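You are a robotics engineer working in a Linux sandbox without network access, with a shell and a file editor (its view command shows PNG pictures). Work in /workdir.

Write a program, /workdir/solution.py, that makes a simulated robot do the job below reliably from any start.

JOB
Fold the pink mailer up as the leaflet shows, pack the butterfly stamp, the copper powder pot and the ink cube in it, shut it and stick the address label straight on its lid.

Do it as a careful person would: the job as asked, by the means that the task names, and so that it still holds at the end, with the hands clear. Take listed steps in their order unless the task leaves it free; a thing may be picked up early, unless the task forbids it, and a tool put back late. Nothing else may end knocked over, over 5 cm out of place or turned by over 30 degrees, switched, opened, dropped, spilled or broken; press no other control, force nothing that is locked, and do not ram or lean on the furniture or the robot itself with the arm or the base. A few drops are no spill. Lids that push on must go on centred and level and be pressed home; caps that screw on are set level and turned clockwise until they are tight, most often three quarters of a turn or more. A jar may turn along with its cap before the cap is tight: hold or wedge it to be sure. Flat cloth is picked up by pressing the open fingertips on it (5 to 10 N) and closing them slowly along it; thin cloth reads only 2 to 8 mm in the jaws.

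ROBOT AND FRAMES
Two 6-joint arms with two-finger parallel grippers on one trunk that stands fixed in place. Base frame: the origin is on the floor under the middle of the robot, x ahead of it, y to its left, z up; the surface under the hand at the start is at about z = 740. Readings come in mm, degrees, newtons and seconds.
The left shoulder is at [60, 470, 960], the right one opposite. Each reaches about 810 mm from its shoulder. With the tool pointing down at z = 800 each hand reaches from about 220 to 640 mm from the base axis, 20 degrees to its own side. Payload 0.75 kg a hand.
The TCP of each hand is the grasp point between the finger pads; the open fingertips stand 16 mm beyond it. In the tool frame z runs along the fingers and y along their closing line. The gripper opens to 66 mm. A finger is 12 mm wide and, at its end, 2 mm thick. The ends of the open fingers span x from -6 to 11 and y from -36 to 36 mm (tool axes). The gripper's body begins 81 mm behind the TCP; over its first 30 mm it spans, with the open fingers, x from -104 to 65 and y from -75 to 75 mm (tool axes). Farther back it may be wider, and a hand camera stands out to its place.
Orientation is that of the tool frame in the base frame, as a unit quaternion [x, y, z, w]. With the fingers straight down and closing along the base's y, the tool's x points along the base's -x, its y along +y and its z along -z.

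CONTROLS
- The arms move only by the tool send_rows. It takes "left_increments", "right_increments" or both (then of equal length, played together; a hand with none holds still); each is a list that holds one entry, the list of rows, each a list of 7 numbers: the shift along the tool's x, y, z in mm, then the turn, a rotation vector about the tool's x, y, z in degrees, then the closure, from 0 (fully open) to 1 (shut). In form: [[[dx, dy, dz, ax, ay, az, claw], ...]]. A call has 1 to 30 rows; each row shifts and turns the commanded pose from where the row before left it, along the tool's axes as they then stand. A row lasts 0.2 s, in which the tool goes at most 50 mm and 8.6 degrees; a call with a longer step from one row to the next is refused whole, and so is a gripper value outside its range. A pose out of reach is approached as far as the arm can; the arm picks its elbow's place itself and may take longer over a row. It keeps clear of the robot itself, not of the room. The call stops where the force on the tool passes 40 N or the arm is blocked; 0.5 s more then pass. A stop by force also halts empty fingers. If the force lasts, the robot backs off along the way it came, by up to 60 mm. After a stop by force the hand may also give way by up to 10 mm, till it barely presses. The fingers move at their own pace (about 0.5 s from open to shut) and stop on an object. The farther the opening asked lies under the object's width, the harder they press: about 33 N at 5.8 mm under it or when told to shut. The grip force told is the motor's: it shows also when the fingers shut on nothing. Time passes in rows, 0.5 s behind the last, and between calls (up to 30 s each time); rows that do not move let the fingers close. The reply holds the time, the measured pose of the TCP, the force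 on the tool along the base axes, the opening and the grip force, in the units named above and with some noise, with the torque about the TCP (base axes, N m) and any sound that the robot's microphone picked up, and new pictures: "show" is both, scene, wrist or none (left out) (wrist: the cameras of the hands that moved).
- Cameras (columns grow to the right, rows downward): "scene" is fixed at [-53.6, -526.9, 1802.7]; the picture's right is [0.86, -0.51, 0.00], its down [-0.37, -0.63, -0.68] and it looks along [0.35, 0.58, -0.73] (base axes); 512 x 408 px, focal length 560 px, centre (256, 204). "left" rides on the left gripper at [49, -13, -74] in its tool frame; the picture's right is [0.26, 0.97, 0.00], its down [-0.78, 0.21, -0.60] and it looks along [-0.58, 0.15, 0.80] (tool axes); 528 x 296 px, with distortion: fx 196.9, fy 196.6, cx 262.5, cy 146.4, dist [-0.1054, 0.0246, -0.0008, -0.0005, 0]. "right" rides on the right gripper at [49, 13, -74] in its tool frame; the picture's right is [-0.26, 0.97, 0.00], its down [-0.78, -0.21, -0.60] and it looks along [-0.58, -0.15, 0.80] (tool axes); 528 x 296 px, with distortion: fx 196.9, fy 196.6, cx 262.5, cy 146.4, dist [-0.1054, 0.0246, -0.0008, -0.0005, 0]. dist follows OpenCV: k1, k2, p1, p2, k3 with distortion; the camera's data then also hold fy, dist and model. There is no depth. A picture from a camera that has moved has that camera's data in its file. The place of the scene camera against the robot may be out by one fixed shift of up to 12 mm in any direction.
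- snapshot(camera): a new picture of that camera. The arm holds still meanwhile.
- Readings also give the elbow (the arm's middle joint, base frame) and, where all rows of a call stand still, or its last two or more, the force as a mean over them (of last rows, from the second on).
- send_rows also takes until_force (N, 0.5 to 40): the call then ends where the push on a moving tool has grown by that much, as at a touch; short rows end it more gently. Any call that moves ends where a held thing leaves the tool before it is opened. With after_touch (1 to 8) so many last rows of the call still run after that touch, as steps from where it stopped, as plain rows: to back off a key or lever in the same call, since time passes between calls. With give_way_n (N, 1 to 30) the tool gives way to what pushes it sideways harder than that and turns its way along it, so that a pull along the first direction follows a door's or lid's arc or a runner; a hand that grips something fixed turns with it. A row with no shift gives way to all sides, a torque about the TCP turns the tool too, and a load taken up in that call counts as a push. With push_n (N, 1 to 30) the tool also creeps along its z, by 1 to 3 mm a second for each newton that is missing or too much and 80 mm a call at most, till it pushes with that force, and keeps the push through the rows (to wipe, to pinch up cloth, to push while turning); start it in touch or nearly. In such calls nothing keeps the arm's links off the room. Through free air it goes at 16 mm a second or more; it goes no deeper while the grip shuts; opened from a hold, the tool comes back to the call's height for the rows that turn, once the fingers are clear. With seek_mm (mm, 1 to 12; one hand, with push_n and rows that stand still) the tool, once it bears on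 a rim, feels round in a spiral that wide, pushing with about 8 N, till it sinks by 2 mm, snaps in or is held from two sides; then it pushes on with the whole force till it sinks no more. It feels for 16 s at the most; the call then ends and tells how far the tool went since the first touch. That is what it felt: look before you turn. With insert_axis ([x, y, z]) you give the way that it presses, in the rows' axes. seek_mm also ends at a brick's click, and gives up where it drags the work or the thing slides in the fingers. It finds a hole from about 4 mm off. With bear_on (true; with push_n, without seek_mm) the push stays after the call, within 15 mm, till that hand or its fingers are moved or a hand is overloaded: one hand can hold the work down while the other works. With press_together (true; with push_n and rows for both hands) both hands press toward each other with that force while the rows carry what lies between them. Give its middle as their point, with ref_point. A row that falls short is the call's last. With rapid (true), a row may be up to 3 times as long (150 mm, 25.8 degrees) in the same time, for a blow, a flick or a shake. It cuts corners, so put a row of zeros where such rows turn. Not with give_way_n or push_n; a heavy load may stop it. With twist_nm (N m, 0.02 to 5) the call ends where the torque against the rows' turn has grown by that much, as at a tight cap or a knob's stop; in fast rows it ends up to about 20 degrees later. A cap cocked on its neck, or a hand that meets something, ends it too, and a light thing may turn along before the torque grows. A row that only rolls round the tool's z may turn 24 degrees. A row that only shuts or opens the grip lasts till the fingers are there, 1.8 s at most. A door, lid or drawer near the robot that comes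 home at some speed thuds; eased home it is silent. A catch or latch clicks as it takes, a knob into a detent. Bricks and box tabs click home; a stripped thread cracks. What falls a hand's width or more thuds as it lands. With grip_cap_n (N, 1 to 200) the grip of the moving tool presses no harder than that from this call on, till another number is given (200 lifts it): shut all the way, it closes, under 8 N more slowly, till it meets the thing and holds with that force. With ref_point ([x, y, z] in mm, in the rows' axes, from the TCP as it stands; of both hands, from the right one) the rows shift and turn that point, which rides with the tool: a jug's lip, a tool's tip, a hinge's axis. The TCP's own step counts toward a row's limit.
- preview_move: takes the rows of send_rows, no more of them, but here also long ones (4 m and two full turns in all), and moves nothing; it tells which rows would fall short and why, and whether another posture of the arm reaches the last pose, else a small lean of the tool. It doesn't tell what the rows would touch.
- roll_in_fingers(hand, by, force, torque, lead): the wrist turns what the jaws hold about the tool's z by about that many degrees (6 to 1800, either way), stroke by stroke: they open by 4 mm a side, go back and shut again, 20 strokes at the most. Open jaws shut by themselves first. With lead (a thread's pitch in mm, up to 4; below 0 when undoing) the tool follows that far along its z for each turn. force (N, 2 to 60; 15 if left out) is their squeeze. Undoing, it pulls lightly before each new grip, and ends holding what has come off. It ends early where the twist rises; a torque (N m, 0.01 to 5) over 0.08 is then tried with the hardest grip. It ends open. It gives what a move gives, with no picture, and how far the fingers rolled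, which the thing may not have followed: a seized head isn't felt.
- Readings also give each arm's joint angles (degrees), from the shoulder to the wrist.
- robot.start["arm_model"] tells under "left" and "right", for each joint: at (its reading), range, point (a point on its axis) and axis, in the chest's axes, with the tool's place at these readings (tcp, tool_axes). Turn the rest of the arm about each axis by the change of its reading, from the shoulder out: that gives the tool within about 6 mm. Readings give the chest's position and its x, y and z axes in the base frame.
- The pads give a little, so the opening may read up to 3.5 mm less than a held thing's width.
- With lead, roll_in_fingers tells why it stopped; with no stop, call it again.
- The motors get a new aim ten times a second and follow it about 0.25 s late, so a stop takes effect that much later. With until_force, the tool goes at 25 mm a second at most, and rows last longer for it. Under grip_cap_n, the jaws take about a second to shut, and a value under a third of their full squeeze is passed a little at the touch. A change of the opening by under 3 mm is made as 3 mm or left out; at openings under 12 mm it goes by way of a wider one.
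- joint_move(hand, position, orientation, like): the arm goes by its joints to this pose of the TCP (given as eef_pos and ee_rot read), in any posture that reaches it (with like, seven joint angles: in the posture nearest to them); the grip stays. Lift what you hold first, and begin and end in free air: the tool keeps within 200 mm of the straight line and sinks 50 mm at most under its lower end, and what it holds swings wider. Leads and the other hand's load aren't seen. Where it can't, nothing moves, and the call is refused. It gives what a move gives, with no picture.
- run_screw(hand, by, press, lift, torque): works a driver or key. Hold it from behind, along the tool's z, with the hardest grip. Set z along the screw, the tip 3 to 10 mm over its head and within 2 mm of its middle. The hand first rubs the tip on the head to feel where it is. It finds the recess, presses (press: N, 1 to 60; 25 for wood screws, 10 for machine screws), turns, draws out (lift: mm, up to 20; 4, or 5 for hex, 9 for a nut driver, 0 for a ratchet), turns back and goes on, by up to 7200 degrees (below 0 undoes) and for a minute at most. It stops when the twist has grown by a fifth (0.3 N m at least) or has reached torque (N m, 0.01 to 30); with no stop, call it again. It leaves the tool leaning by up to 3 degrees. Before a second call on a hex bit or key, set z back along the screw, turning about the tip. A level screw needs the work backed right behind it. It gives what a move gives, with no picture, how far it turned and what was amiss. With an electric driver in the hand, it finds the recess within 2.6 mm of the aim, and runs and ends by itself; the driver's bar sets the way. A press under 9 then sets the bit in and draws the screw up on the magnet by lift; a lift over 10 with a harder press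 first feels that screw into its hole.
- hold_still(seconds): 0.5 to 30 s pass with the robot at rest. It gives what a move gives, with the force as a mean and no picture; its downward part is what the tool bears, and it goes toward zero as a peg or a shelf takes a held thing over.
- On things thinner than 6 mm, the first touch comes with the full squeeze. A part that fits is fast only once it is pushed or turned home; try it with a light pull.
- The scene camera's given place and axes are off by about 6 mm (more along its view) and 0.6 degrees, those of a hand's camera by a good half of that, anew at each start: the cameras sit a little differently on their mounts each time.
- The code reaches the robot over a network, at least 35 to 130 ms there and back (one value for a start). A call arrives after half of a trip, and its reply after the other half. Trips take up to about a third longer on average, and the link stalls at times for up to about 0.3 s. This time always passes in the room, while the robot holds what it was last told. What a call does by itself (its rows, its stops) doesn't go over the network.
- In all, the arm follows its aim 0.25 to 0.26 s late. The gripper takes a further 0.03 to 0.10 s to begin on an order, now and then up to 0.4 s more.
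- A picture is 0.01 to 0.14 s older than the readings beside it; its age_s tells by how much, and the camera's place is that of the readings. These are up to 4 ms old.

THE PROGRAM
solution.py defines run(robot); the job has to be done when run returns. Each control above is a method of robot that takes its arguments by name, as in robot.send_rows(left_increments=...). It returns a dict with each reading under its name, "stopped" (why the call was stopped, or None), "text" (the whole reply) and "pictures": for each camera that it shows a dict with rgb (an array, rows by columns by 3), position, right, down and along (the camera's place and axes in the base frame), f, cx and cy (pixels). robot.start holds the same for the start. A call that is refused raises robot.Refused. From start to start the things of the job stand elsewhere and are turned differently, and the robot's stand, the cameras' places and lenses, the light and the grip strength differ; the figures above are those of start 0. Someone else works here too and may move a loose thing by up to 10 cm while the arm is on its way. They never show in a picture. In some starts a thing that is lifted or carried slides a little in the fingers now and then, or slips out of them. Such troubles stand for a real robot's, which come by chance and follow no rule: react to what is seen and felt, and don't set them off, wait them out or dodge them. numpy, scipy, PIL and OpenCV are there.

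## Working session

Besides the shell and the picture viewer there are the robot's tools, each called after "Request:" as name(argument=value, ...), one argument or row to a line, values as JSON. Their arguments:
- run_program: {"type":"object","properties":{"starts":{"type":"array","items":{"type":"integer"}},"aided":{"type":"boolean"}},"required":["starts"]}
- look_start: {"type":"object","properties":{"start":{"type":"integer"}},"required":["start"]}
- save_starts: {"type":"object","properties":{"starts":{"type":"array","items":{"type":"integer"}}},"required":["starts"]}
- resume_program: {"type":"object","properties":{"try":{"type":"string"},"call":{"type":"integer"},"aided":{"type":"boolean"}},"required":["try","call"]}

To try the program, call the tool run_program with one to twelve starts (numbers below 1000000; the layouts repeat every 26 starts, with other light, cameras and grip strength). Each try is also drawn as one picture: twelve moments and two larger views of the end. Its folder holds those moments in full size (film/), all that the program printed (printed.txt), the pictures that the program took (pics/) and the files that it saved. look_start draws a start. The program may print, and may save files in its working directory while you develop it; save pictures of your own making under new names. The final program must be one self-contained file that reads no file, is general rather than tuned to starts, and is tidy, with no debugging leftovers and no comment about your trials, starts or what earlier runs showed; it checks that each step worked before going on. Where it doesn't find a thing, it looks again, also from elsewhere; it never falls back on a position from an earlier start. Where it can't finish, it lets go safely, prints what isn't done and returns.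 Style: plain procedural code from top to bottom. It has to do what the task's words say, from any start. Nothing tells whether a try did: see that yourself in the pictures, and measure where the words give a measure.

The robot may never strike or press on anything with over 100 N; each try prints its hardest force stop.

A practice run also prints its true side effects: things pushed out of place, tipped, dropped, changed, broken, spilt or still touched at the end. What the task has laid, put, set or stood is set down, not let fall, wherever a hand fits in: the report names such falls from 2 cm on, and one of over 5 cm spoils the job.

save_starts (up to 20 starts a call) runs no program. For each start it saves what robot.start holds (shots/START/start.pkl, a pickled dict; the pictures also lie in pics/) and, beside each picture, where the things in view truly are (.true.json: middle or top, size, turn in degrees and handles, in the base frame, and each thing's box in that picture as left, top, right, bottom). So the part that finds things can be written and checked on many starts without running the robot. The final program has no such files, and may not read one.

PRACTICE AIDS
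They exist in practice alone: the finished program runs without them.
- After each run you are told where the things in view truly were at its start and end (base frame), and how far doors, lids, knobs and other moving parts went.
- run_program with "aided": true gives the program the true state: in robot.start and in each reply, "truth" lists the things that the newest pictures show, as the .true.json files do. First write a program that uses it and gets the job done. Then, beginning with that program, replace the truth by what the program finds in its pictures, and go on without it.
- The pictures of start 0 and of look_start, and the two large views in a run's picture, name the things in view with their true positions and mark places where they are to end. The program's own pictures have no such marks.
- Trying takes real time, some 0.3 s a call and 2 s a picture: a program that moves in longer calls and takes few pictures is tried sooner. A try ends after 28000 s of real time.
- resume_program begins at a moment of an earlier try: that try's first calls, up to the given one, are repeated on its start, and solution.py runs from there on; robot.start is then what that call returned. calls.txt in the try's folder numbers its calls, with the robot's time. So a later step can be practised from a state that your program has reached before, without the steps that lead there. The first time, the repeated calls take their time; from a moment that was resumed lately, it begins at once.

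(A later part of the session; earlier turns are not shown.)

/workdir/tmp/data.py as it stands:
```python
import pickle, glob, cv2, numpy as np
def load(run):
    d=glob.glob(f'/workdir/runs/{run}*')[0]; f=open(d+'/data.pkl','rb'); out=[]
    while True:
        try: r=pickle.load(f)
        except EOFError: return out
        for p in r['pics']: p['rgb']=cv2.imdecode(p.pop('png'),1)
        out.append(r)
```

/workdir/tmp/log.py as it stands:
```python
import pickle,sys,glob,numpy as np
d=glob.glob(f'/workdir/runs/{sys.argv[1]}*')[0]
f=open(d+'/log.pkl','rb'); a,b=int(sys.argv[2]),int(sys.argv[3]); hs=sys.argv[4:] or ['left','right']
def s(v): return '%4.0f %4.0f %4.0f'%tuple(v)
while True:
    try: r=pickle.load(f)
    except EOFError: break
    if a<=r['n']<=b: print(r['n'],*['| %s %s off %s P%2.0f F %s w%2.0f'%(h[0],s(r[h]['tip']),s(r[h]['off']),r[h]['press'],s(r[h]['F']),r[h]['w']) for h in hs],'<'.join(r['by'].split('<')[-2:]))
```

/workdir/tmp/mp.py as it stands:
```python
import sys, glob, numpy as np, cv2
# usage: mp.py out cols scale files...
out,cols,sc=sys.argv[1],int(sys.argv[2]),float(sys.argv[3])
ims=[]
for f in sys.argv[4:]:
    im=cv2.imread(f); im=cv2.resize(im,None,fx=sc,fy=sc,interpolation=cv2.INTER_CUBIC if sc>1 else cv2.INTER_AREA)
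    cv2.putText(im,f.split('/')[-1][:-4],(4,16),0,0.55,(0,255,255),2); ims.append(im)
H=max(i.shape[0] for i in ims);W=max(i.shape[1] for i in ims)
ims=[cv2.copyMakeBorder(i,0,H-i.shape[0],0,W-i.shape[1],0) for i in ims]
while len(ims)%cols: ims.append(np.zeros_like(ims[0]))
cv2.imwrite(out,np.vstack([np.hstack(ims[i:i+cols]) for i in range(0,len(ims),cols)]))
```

```bash
cd /workdir && python3 tmp/mp.py tmp/m.png 2 1.6 runs/062_start7/film/09_344s.png runs/062_start7/film/10_429s.png runs/062_start7/film/11_529s.png runs/062_start14/film/11_727s.png && python3 -c "
import sys; sys.path.insert(0,'tmp')
import data
D=data.load('062_start7')
for r in D:
    if r['n']==172:
        for k,t in r['T'].items():
            if 'mailer' in k: print(k,{a:b for a,b in t.items() if a not in('name','box')})
"
```

```text
pink mailer {'centre': [385.0, 41.0, 780.0], 'size': [176.0, 103.0, 3.0], 'yaw': -94.0, 'tilt': 28, 'foot_top_z': [754.0, 806.0]}
pink mailer inside {'top': [390.0, 41.0, 779.0], 'size': [132.0, 76.0], 'yaw': -94.0}
pink mailer left back ear {'centre': [463.0, 121.0, 775.0], 'handles': [[461.0, 121.0, 792.0]], 'moves': 'turns', 'axis': [0.99, -0.06, -0.09], 'pivot': [463.0, 121.0, 752.0], 'now': 90.5, 'shut_open': [90.0, 0.0]}
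pink mailer left lid wing {'centre': [537.0, 128.0, 766.0], 'handles': [[548.0, 144.0, 769.0]], 'moves': 'turns', 'axis': [0.95, -0.06, 0.32], 'pivot': [534.0, 109.0, 765.0], 'now': 0.1, 'shut_open': [90.0, 0.0]}
pink mailer left outer wall {'centre': [393.0, 156.0, 780.0], 'moves': 'turns', 'axis': [0.88, -0.06, -0.48], 'pivot': [391.0, 130.0, 779.0], 'now': 0.9, 'shut_open': [90.0, 0.0]}
pink mailer back wall {'centre': [457.0, 37.0, 753.0], 'moves': 'turns', 'axis': [-0.06, -1.0, 0.01], 'pivot': [431.0, 38.0, 755.0], 'now': 23.1, 'shut_open': [90.0, 0.0]}
pink mailer left wall top {'centre': [395.0, 186.0, 780.0], 'moves': 'turns', 'axis': [0.88, -0.06, -0.48], 'pivot': [395.0, 182.0, 780.0], 'now': 0.2, 'shut_open': [90.0, 0.0]}
pink mailer lid {'centre': [530.0, 32.0, 766.0], 'moves': 'turns', 'axis': [-0.06, -1.0, 0.01], 'pivot': [483.0, 35.0, 750.0], 'now': 24.1, 'shut_open': [90.0, 0.0]}
pink mailer left inner wall {'centre': [397.0, 215.0, 780.0], 'handles': [[398.0, 233.0, 780.0]], 'moves': 'turns', 'axis': [0.88, -0.06, -0.48], 'pivot': [395.0, 189.0, 780.0], 'now': -0.0, 'shut_open': [90.0, 0.0]}
pink mailer right front ear {'centre': [311.0, -61.0, 817.0], 'handles': [[314.0, -79.0, 815.0]], 'moves': 'turns', 'axis': [-0.88, 0.06, 0.48], 'pivot': [311.0, -39.0, 818.0], 'now': 0.0, 'shut_open': [90.0, 0.0]}
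pink mailer tuck flap {'centre': [599.0, 28.0, 791.0], 'handles': [[612.0, 27.0, 797.0]], 'moves': 'turns', 'axis': [-0.06, -1.0, 0.01], 'pivot': [577.0, 29.0, 782.0], 'now': 4.5, 'shut_open': [90.0, 0.0]}
pink mailer front wall {'centre': [317.0, 46.0, 817.0], 'moves': 'turns', 'axis': [0.06, 1.0, -0.01], 'pivot': [340.0, 44.0, 804.0], 'now': 0.1, 'shut_open': [90.0, 0.0]}
```

View /workdir/tmp/m.png

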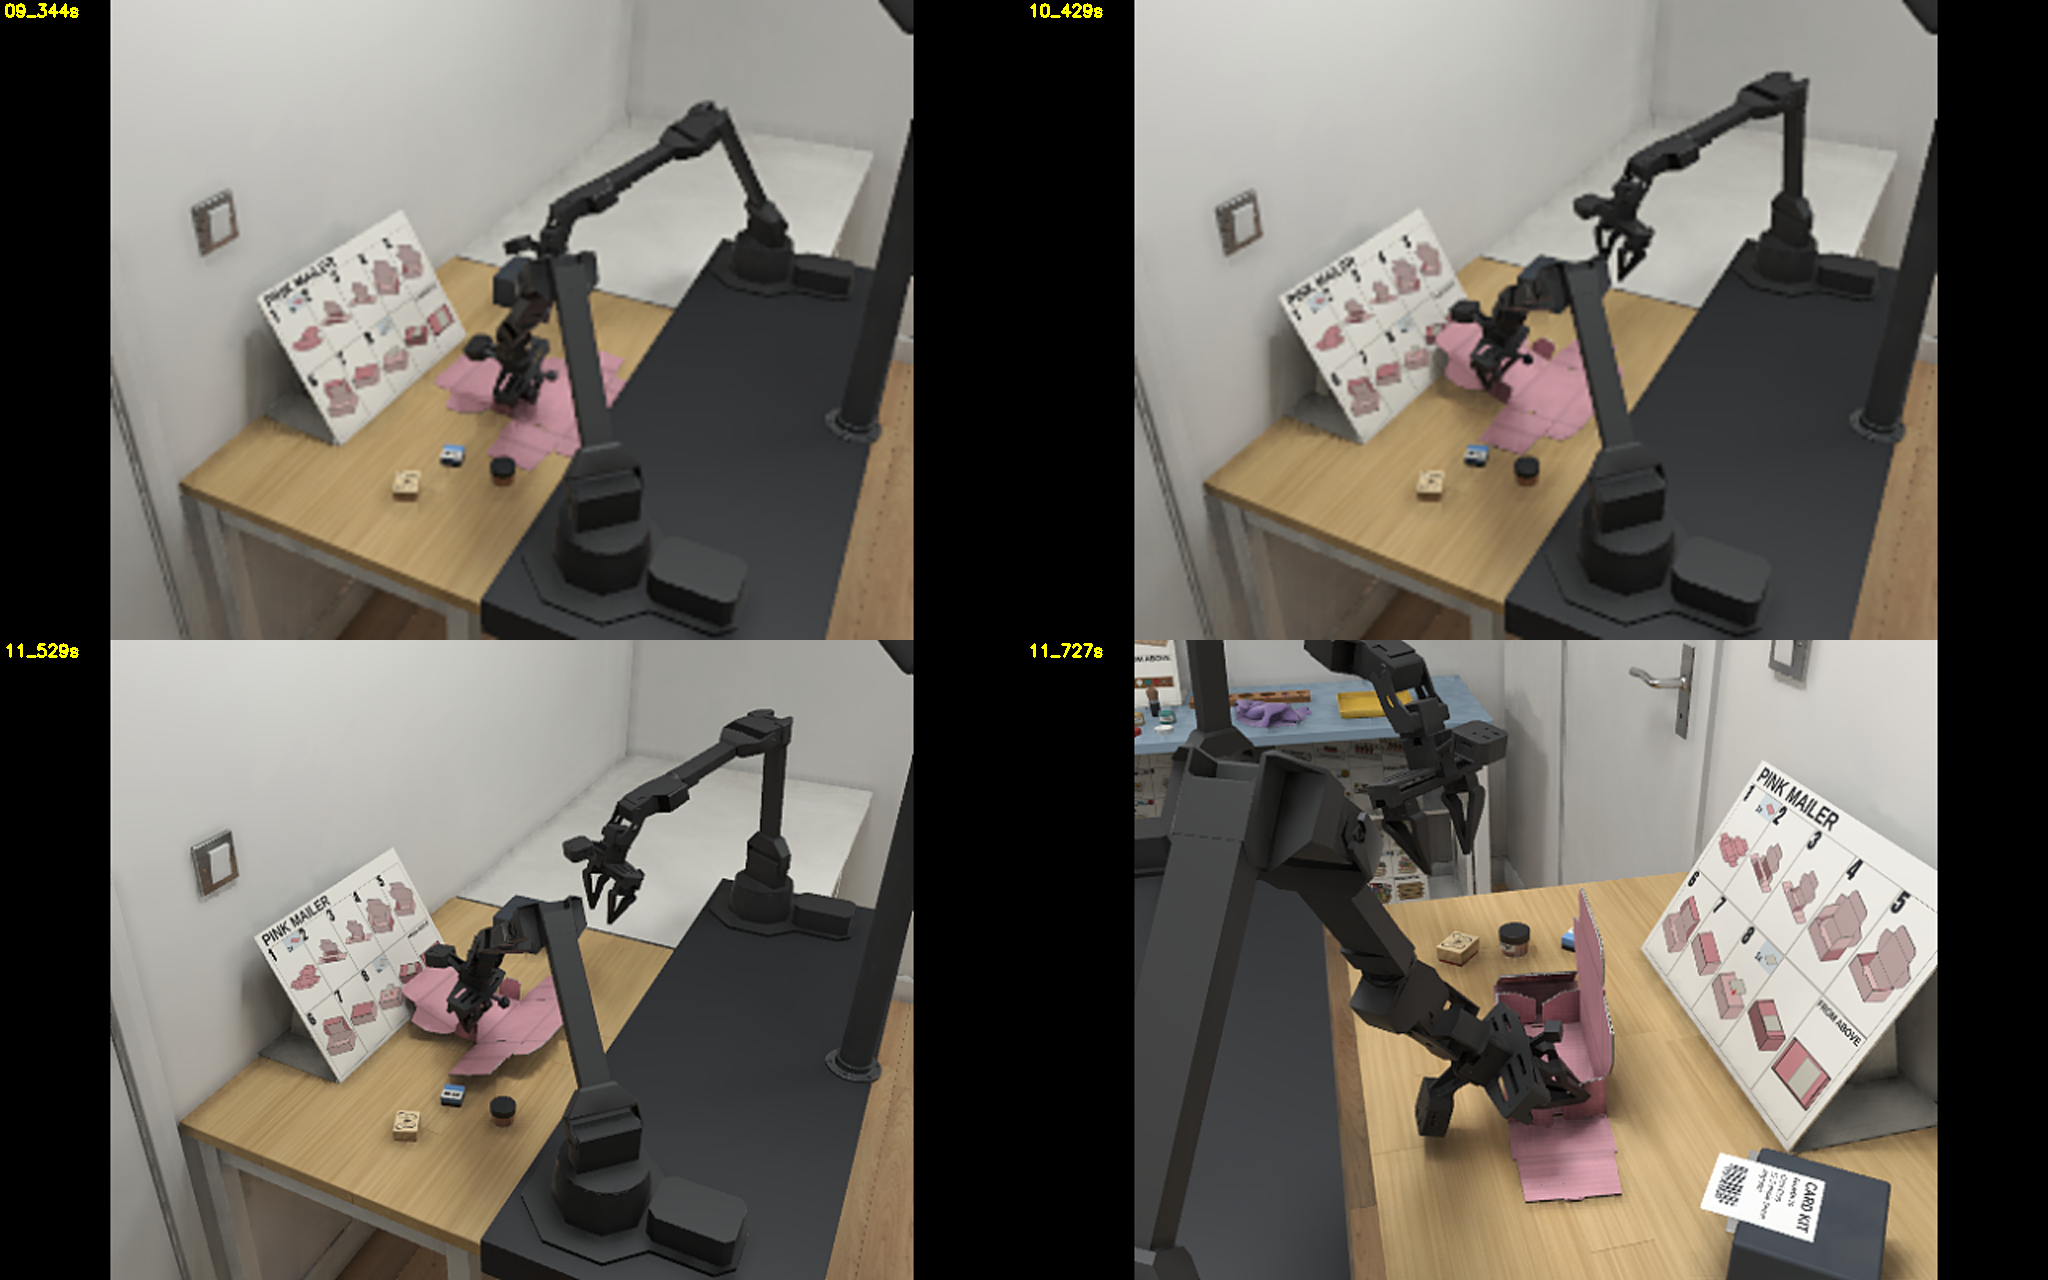

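```bash
cd /workdir && python3 tmp/log.py 062_start14 272 345; echo; grep -n "TEXT\|== 5" runs/062_start16/notes.txt | cut -c1-120; tail -8 runs/062_start16/notes.txt | cut -c1-150
```

```text
273 | l -166  -68  204 off    2    1    6 P 0 F    3    2   -1 w66 | r   84   65  112 off   -1    2    2 P 0 F    5   -6    2 w33 hold_for<crease_side:1207
274 | l -166  -68  204 off    2    1    6 P 0 F    3    2   -2 w66 | r   84   68   33 off   -1    5    3 P 0 F    5   -6    3 w33 hold_for<crease_side:1207
275 | l -166  -68  204 off    2    1    6 P 0 F    3    2   -1 w66 | r   84   65   29 off   -1    1   -0 P 0 F   -3    5    2 w33 hold_for<crease_side:1207
276 | l -166  -68  204 off    2    1    7 P 0 F    3    1   -2 w66 | r   81   66   35 off   -3    3    5 P 0 F   12  -16    2 w33 hold_for<crease_side:1207
277 | l -166  -68  205 off    2    1    7 P 0 F    3    2   -2 w66 | r   82   66   35 off   -2    1    2 P 0 F    5   -8    2 w 2 hold_for<crease_side:1207
278 | l -166  -68  205 off    2    1    7 P 0 F    3    2   -1 w66 | r   82   66   34 off   -2    2    5 P 6 F   -7   10   15 w 2 hold_for<crease_side:1207
279 | l -166  -68  205 off    2    1    7 P 0 F    2    2   -1 w66 | r   84   32   34 off   -0   -5    6 P11 F   -8    9    7 w 2 hold_for<crease_side:1207
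282 | l -157  -78  205 off    2    1    7 P 0 F    3    2   -1 w66 | r   90   35   34 off    1   -6    6 P11 F   -8    7    5 w 2 heel<crease_side:1209
283 | l -181  -15  114 off   -1    3    4 P 0 F   -1   -1    2 w66 | r   91   35   34 off    1   -6    6 P11 F   -7    6    7 w 2 descend<crease_side:1210
284 | l -178  -17   28 off    2    1    2 P 0 F   -4   -4    6 w66 | r   91   35   34 off    1   -6    6 P11 F   -7    5    6 w 2 descend<crease_side:1210
285 | l -179  -17   26 off    0    1    0 P 0 F   -1   -2    4 w66 | r   91   35   34 off    1   -6    6 P11 F   -6    5    6 w 2 descend<crease_side:1210
286 | l -159  -18   26 off   -1    0   -0 P 0 F   -6   -5    5 w66 | r   91   34   34 off    1   -6    6 P11 F   -5    5    7 w 2 glide<crease_side:1211
288 | l -159  -18   25 off   -1   -0   -1 P 0 F   -5   -4    4 w66 | r   87   35   34 off    1   -6    6 P11 F    9   -5   16 w 2 heel<crease_side:1213
289 | l  -80  -17   94 off  -18    1   -2 P 0 F   -9   -6    2 w66 | r   87   35   34 off    0   -6    6 P11 F    6   -4   17 w 2 glide<crease_side:1214
290 | l  -66  -17   92 off   -3    1   -4 P 0 F  -10   -6    2 w66 | r   87   35   34 off    0   -6    6 P11 F    6   -5   17 w 2 glide<crease_side:1214
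292 | l  -34  -14   68 off   -2    3   -1 P 0 F  -10   -5    7 w54 | r   86   35   34 off   -0   -6    6 P11 F    5   -4   16 w 2 glide<crease_side:1216
294 | l  -33  -14   67 off   -1    3   -2 P 0 F   -9   -5    5 w54 | r   86   28   31 off    1   -3    6 P11 F   -5    7   16 w 2 set_back_wall<crease_side:1218
295 | l  -36   -4   56 off    3   12   19 P 0 F  -15   -7   17 w36 | r   87   28   31 off    2   -3    6 P11 F   -2    5   18 w 2 glide<crease_side:1219
297 | l -123  -18  130 off   -2   -0   -6 P 0 F    8    7   -5 w65 | r   87   28   31 off    2   -3    6 P11 F   -2    3   18 w 2 glide<crease_side:1221
298 | l -154  -74  196 off   -1    1   -4 P 0 F    1    1   -6 w65 | r   87   28   31 off    2   -4    6 P11 F   -1    2   17 w 2 look<crease_side:1223
302 | l -153  -76  197 off    0    0   -0 P 0 F    1    2   -6 w65 | r   86   35   34 off    2   -2    6 P11 F   -0    2    7 w 2 hold_for<roll_side:1230
305 | l -167  -12  123 off   -1    1    3 P 0 F    2    1    5 w14 | r   86   37   34 off    2   -3    6 P11 F    1    1    6 w 2 descend<roll_side:1233
306 | l -166  -12   57 off   -0    1    1 P 0 F    1    2    4 w14 | r   86   36   35 off    1   -3    6 P11 F    0    1    7 w 2 descend<roll_side:1233
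307 | l -166  -13   56 off   -0    0   -0 P 0 F   -5   -7    4 w14 | r   86   36   35 off    1   -3    6 P11 F    0    1    5 w 2 descend<roll_side:1233
308 | l  -75  -10   53 off   -2    2    0 P 0 F   -9   -7    5 w36 | r   86   36   34 off    1   -3    6 P11 F    0    1    6 w 2 glide<roll_side:1234
310 | l  -74  -10   52 off   -1    2   -1 P 0 F   -8   -6    5 w36 | r   86   28   31 off    1   -3    6 P11 F   -6    7   15 w 2 set_back_wall<roll_side:1242
311 | l  -76   -8   14 off   -1    5    1 P 0 F  -11   -6    7 w27 | r   87   28   31 off    2   -3    6 P11 F   -3    5   16 w 2 glide<roll_side:1243
313 | l  -77  -10   28 off    2    4    5 P 0 F  -15   -8    9 w21 | r   89   28   31 off    4   -4    6 P11 F    2    3   18 w 2 glide<roll_side:1246
314 | l  -77   -9   28 off    2    5    5 P 0 F  -14   -9    9 w21 | r   89   28   31 off    4   -4    6 P11 F    2    2   18 w 2 grip<roll_side:1247
316 | l  -77   -9   27 off    2    5    5 P 0 F  -10   -5    8 w22 | r   89   28   31 off    4   -4    6 P11 F    1    2   19 w 2 grip<roll_side:1249
317 | l  -79   -6   21 off   -2    3   -6 P10 F   -9   -6    9 w22 | r   88   28   31 off    4   -4    6 P11 F    1    3   17 w 2 glide<roll_side:1252
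318 | l  -80   -6   18 off   -3    2   -9 P18 F    9    7   12 w22 | r   88   27   31 off    3   -4    6 P11 F    0    3   17 w 2 glide<roll_side:1252
320 | l  -80   -1   19 off   -0    6    1 P 0 F    3    1   -1 w22 | r   89   28   30 off    4   -4    6 P11 F    2    3   18 w 2 glide<roll_side:1254
321 | l  -81    1   20 off   -1    7    2 P 0 F    2    3   -2 w33 | r   89   28   30 off    4   -4    6 P11 F    3    2   19 w 2 grip<roll_side:1255
322 | l  -86   -2   67 off   -5    4   -8 P 0 F   -1   -0   -6 w33 | r   89   27   30 off    4   -4    6 P11 F    0    2   19 w 2 rise<roll_side:1256
324 | l  -84  -15   68 off   -0    1   -1 P 0 F   11    7   -4 w 0 | r   89   27   30 off    4   -4    6 P11 F    1    2   18 w 2 settle<roll_side:1259
325 | l  -85  -18   58 off   -1   -2    1 P13 F   -2   -4   17 w 0 | r   88   28   30 off    4   -4    6 P11 F   -0    4   16 w 2 glide<roll_side:1261
326 | l  -84  -18   58 off   -1   -2    1 P22 F    2    0   26 w 0 | r   88   27   30 off    4   -4    6 P11 F    1    2   17 w 2 glide<roll_side:1261
327 | l  -84  -16   74 off   -1   -0   -1 P 0 F   -1   -1   -7 w 0 | r   88   27   30 off    4   -4    6 P11 F    0    2   18 w 2 rise<roll_side:1262
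328 | l  -84  -16   90 off   -1    0    0 P 0 F   -1   -1   -7 w 0 | r   88   27   30 off    4   -4    6 P11 F   -0    3   18 w 2 look<roll_side:1266
329 | l -149  -80  203 off    1   -0    3 P 0 F   10    6   -1 w66 | r   88   27   30 off    4   -4    6 P11 F    1    1   19 w 2 look<roll_side:1266
335 | l  -60  -15  123 off   -0    1    3 P 0 F   -9   -8    0 w66 | r   86   29   30 off    4   -4    5 P11 F    0    2   17 w 2 descend<roll_side:1239
336 | l  -59  -15   63 off    1    1   11 P 0 F   -4   -5   19 w66 | r   87   29   30 off    4   -4    5 P11 F   -0    2   16 w 2 descend<roll_side:1239
337 | l  -58  -15   63 off    1    1   11 P 0 F  -15  -18   25 w66 | r   87   29   30 off    4   -4    5 P11 F    1    3   16 w 2 descend<roll_side:1239
338 | l  -58  -13   63 off    2    2   12 P 0 F  -17  -21   30 w66 | r   88   30   30 off    5   -4    5 P11 F    1    2   18 w 2 descend<roll_side:1239
339 | l  -58   -6   75 off   10    5   24 P 0 F    3    2    0 w58 | r   90   30   30 off    7   -3    5 P11 F    4   -2    4 w 2 glide<roll_side:1240
340 | l  -58   -6   75 off    0   -0    0 P 0 F    3    5    2 w58 | r   90   30   30 off    7   -3    5 P11 F  -10   10   17 w 2 
341 | l  -58   -3   73 off    0    3   -2 P 0 F   -1   -2    7 w50 | r   90   30   30 off    7   -3    5 P11 F   -5    8   14 w 2 
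342 | l  -55   -3   76 off    3    3    2 P 0 F   -1   -4    9 w65 | r   90   30   30 off    7   -3    5 P11 F   -6    8   15 w 2 
343 | l  -85  -14   88 off   -5    1  -19 P 0 F    7    8   -6 w66 | r   90   30   30 off    7   -3    5 P11 F   -2    5   18 w 2 
344 | l  -84  -14  111 off   -4    1  -19 P 0 F    0   -1   -6 w66 | r   90   30   30 off    7   -3    5 P11 F   -1    5   18 w 2 
345 | l -146  -88  200 off   -2    2   -0 P 0 F   -1    1   -7 w66 | r   90   29   30 off    7   -4    5 P11 F   -2    5   18 w 2 

14:  99 == 5 fold the back wall
15: 107 TEXT ['stopped in row 5 (right hand): the force on the tool passed its limit at 40 N (the readings are from afte
17: 120 TEXT ['stopped in row 4 (right hand): the force on the tool passed its limit at 46 N (the readings are from afte
19: 131 TEXT ['stopped in row 4 (right hand): the force on the tool passed its limit at 40 N (the readings are from afte
  99 [283. -92. -92.] Lbe=92 Rbe=92 | moved [-0.  1.  0.] | unknown Rfe Rout Rtop Rin | fold_back_ear:1073
  99 == 5 fold the back wall
 107 TEXT ['stopped in row 5 (right hand): the force on the tool passed its limit at 40 N (the readings are from after the stop); the commanded pose i
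 114 [284. -98. -92.] Rbe=92 Lbe=92 | moved [ 1.  -6.   0.4] | unknown F B lid | 
 120 TEXT ['stopped in row 4 (right hand): the force on the tool passed its limit at 46 N (the readings are from after the stop); the commanded pose i
 127 [ 286. -102.  -91.] Rbe=92 | moved [ 2.  -4.   0.3] | unknown B lid Lbe | 
 131 TEXT ['stopped in row 4 (right hand): the force on the tool passed its limit at 40 N (the readings are from after the stop); the commanded pose i
 138 [ 287. -110.  -91.] Rbe=92 | moved [ 1.  -8.   0.4] | unknown B lid Lbe | 
```

```bash
cd /workdir && python3 - <<'E'
import pickle,numpy as np
np.set_printoptions(precision=1,suppress=True,linewidth=200)
def show(run,a,b,h):
    f=open(f'runs/{run}/log.pkl','rb')
    while True:
        try: r=pickle.load(f)
        except EOFError: break
        if a<=r['n']<=b: print(r['n'],np.degrees(r[h]['q']),np.degrees(r[h]['q']-r[h]['aim']),r[h]['off'],r[h]['F'],r[h]['press'],r['by'])
show('062_start14',273,279,'right')
show('062_start16',102,108,'right')
E
```

```text
273 [  41.2   68.2   13.4    3.4  109.9 -149.3] [ 0.   4.4 -9.2  0.1  4.9  0.4] [-1.2  1.8  2.3] [ 5.3 -6.   2. ] 0.0 travel<descend<pinch<hold_for<crease_side:1207
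274 [  41.2   66.1   32.7    2.6   91.7 -151.4] [-0.  -0.2 -0.5 -0.4 -0.6  0.1] [-1.3  4.7  3.1] [ 4.6 -6.1  3.2] 0.0 glide<settle<descend<pinch<hold_for<crease_side:1207
275 [  41.2   65.9   33.8    3.    91.3 -151.9] [ 0.  -0.3  0.6  0.  -1.  -0.4] [-1.1  1.4 -0.5] [-3.3  4.5  1.7] 0.0 glide<settle<descend<pinch<hold_for<crease_side:1207
276 [  41.2   66.2   32.3    3.3   92.2 -151.5] [-0.  -0.1 -0.9  0.4 -0.1 -0. ] [-3.4  3.   4.8] [ 11.9 -16.2   1.5] 0.0 glide<settle<descend<pinch<hold_for<crease_side:1207
277 [  41.1   66.2   32.3    3.4   92.2 -151.4] [-0.  -0.  -0.3  0.4 -0.   0.1] [-1.6  0.6  1.7] [ 4.7 -7.6  1.7] 0.0 grip<pinch<hold_for<crease_side:1207
278 [  41.1   66.    32.7    3.4   92.2 -151.2] [-0.1 -0.2 -0.5  0.4 -0.1  0.4] [-2.3  2.3  4.6] [-6.8  9.9 15.1] 6.0 glide<pinch<hold_for<crease_side:1207
279 [ 56.3  37.1  99.5 -62.   30.3 -89.1] [-0.  -1.7  1.7  0.5 -1.4 -0.4] [-0.3 -5.   5.7] [-7.9  9.   6.9] 11.0 glide<turn_ear<set_back_wall<hold_for<crease_side:1207
102 [ 49.2   8.9 124.8  36.5  28.6  19.3] [-0.2 -0.2 -0.3  0.2 -0.1  0.3] [-1.7  3.1  3.1] [ 7.8 -4.7  2.2] 0.0 travel<descend<pin<fold_back_wall:1080
103 [ 49.2  25.2 127.4  73.6  17.6 -21.1] [-0.2 -0.1  0.2  0.9 -0.1 -1. ] [0.4 1.5 0.9] [ 4.1 -2.8  5.1] 0.0 glide<settle<descend<pin<fold_back_wall:1080
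104 [ 49.2  25.3 127.   71.7  17.7 -19.3] [-0.1 -0.  -0.2 -1.   0.   0.8] [0.1 1.5 0.4] [ 5.9 -4.5  4.2] 0.0 glide<settle<descend<pin<fold_back_wall:1080
105 [ 49.5  25.5 127.1  72.2  17.7 -19.4] [ 0.1  0.1 -0.2 -0.4 -0.   0.7] [-0.4 -0.3 -0.6] [-1.2  1.2  2.7] 0.0 glide<settle<descend<pin<fold_back_wall:1080
106 [ 49.4  26.7 127.   77.2  17.4 -24.5] [-0.  -0.4 -0.1 -0.3  0.1  0.7] [-1.7  1.3  3.1] [-2.4 -2.2 25.8] 20.0 glide<pin<fold_back_wall:1080
107 [ 49.8  27.  125.8  75.4  17.3 -22. ] [ -5.3  -3.9   7.6  11.8   1.  -16.7] [43.5  8.   4.4] [-3.5  1.6 -0.3] 20.0 glide<make_room<fold_back_wall:1082
108 [ 49.6  27.  126.   76.2  17.4 -23.2] [-0.2 -0.   0.2  0.9  0.1 -1.2] [ 1.2  0.2 -0.3] [-2.6  2.5  1.7] 0.0 
```

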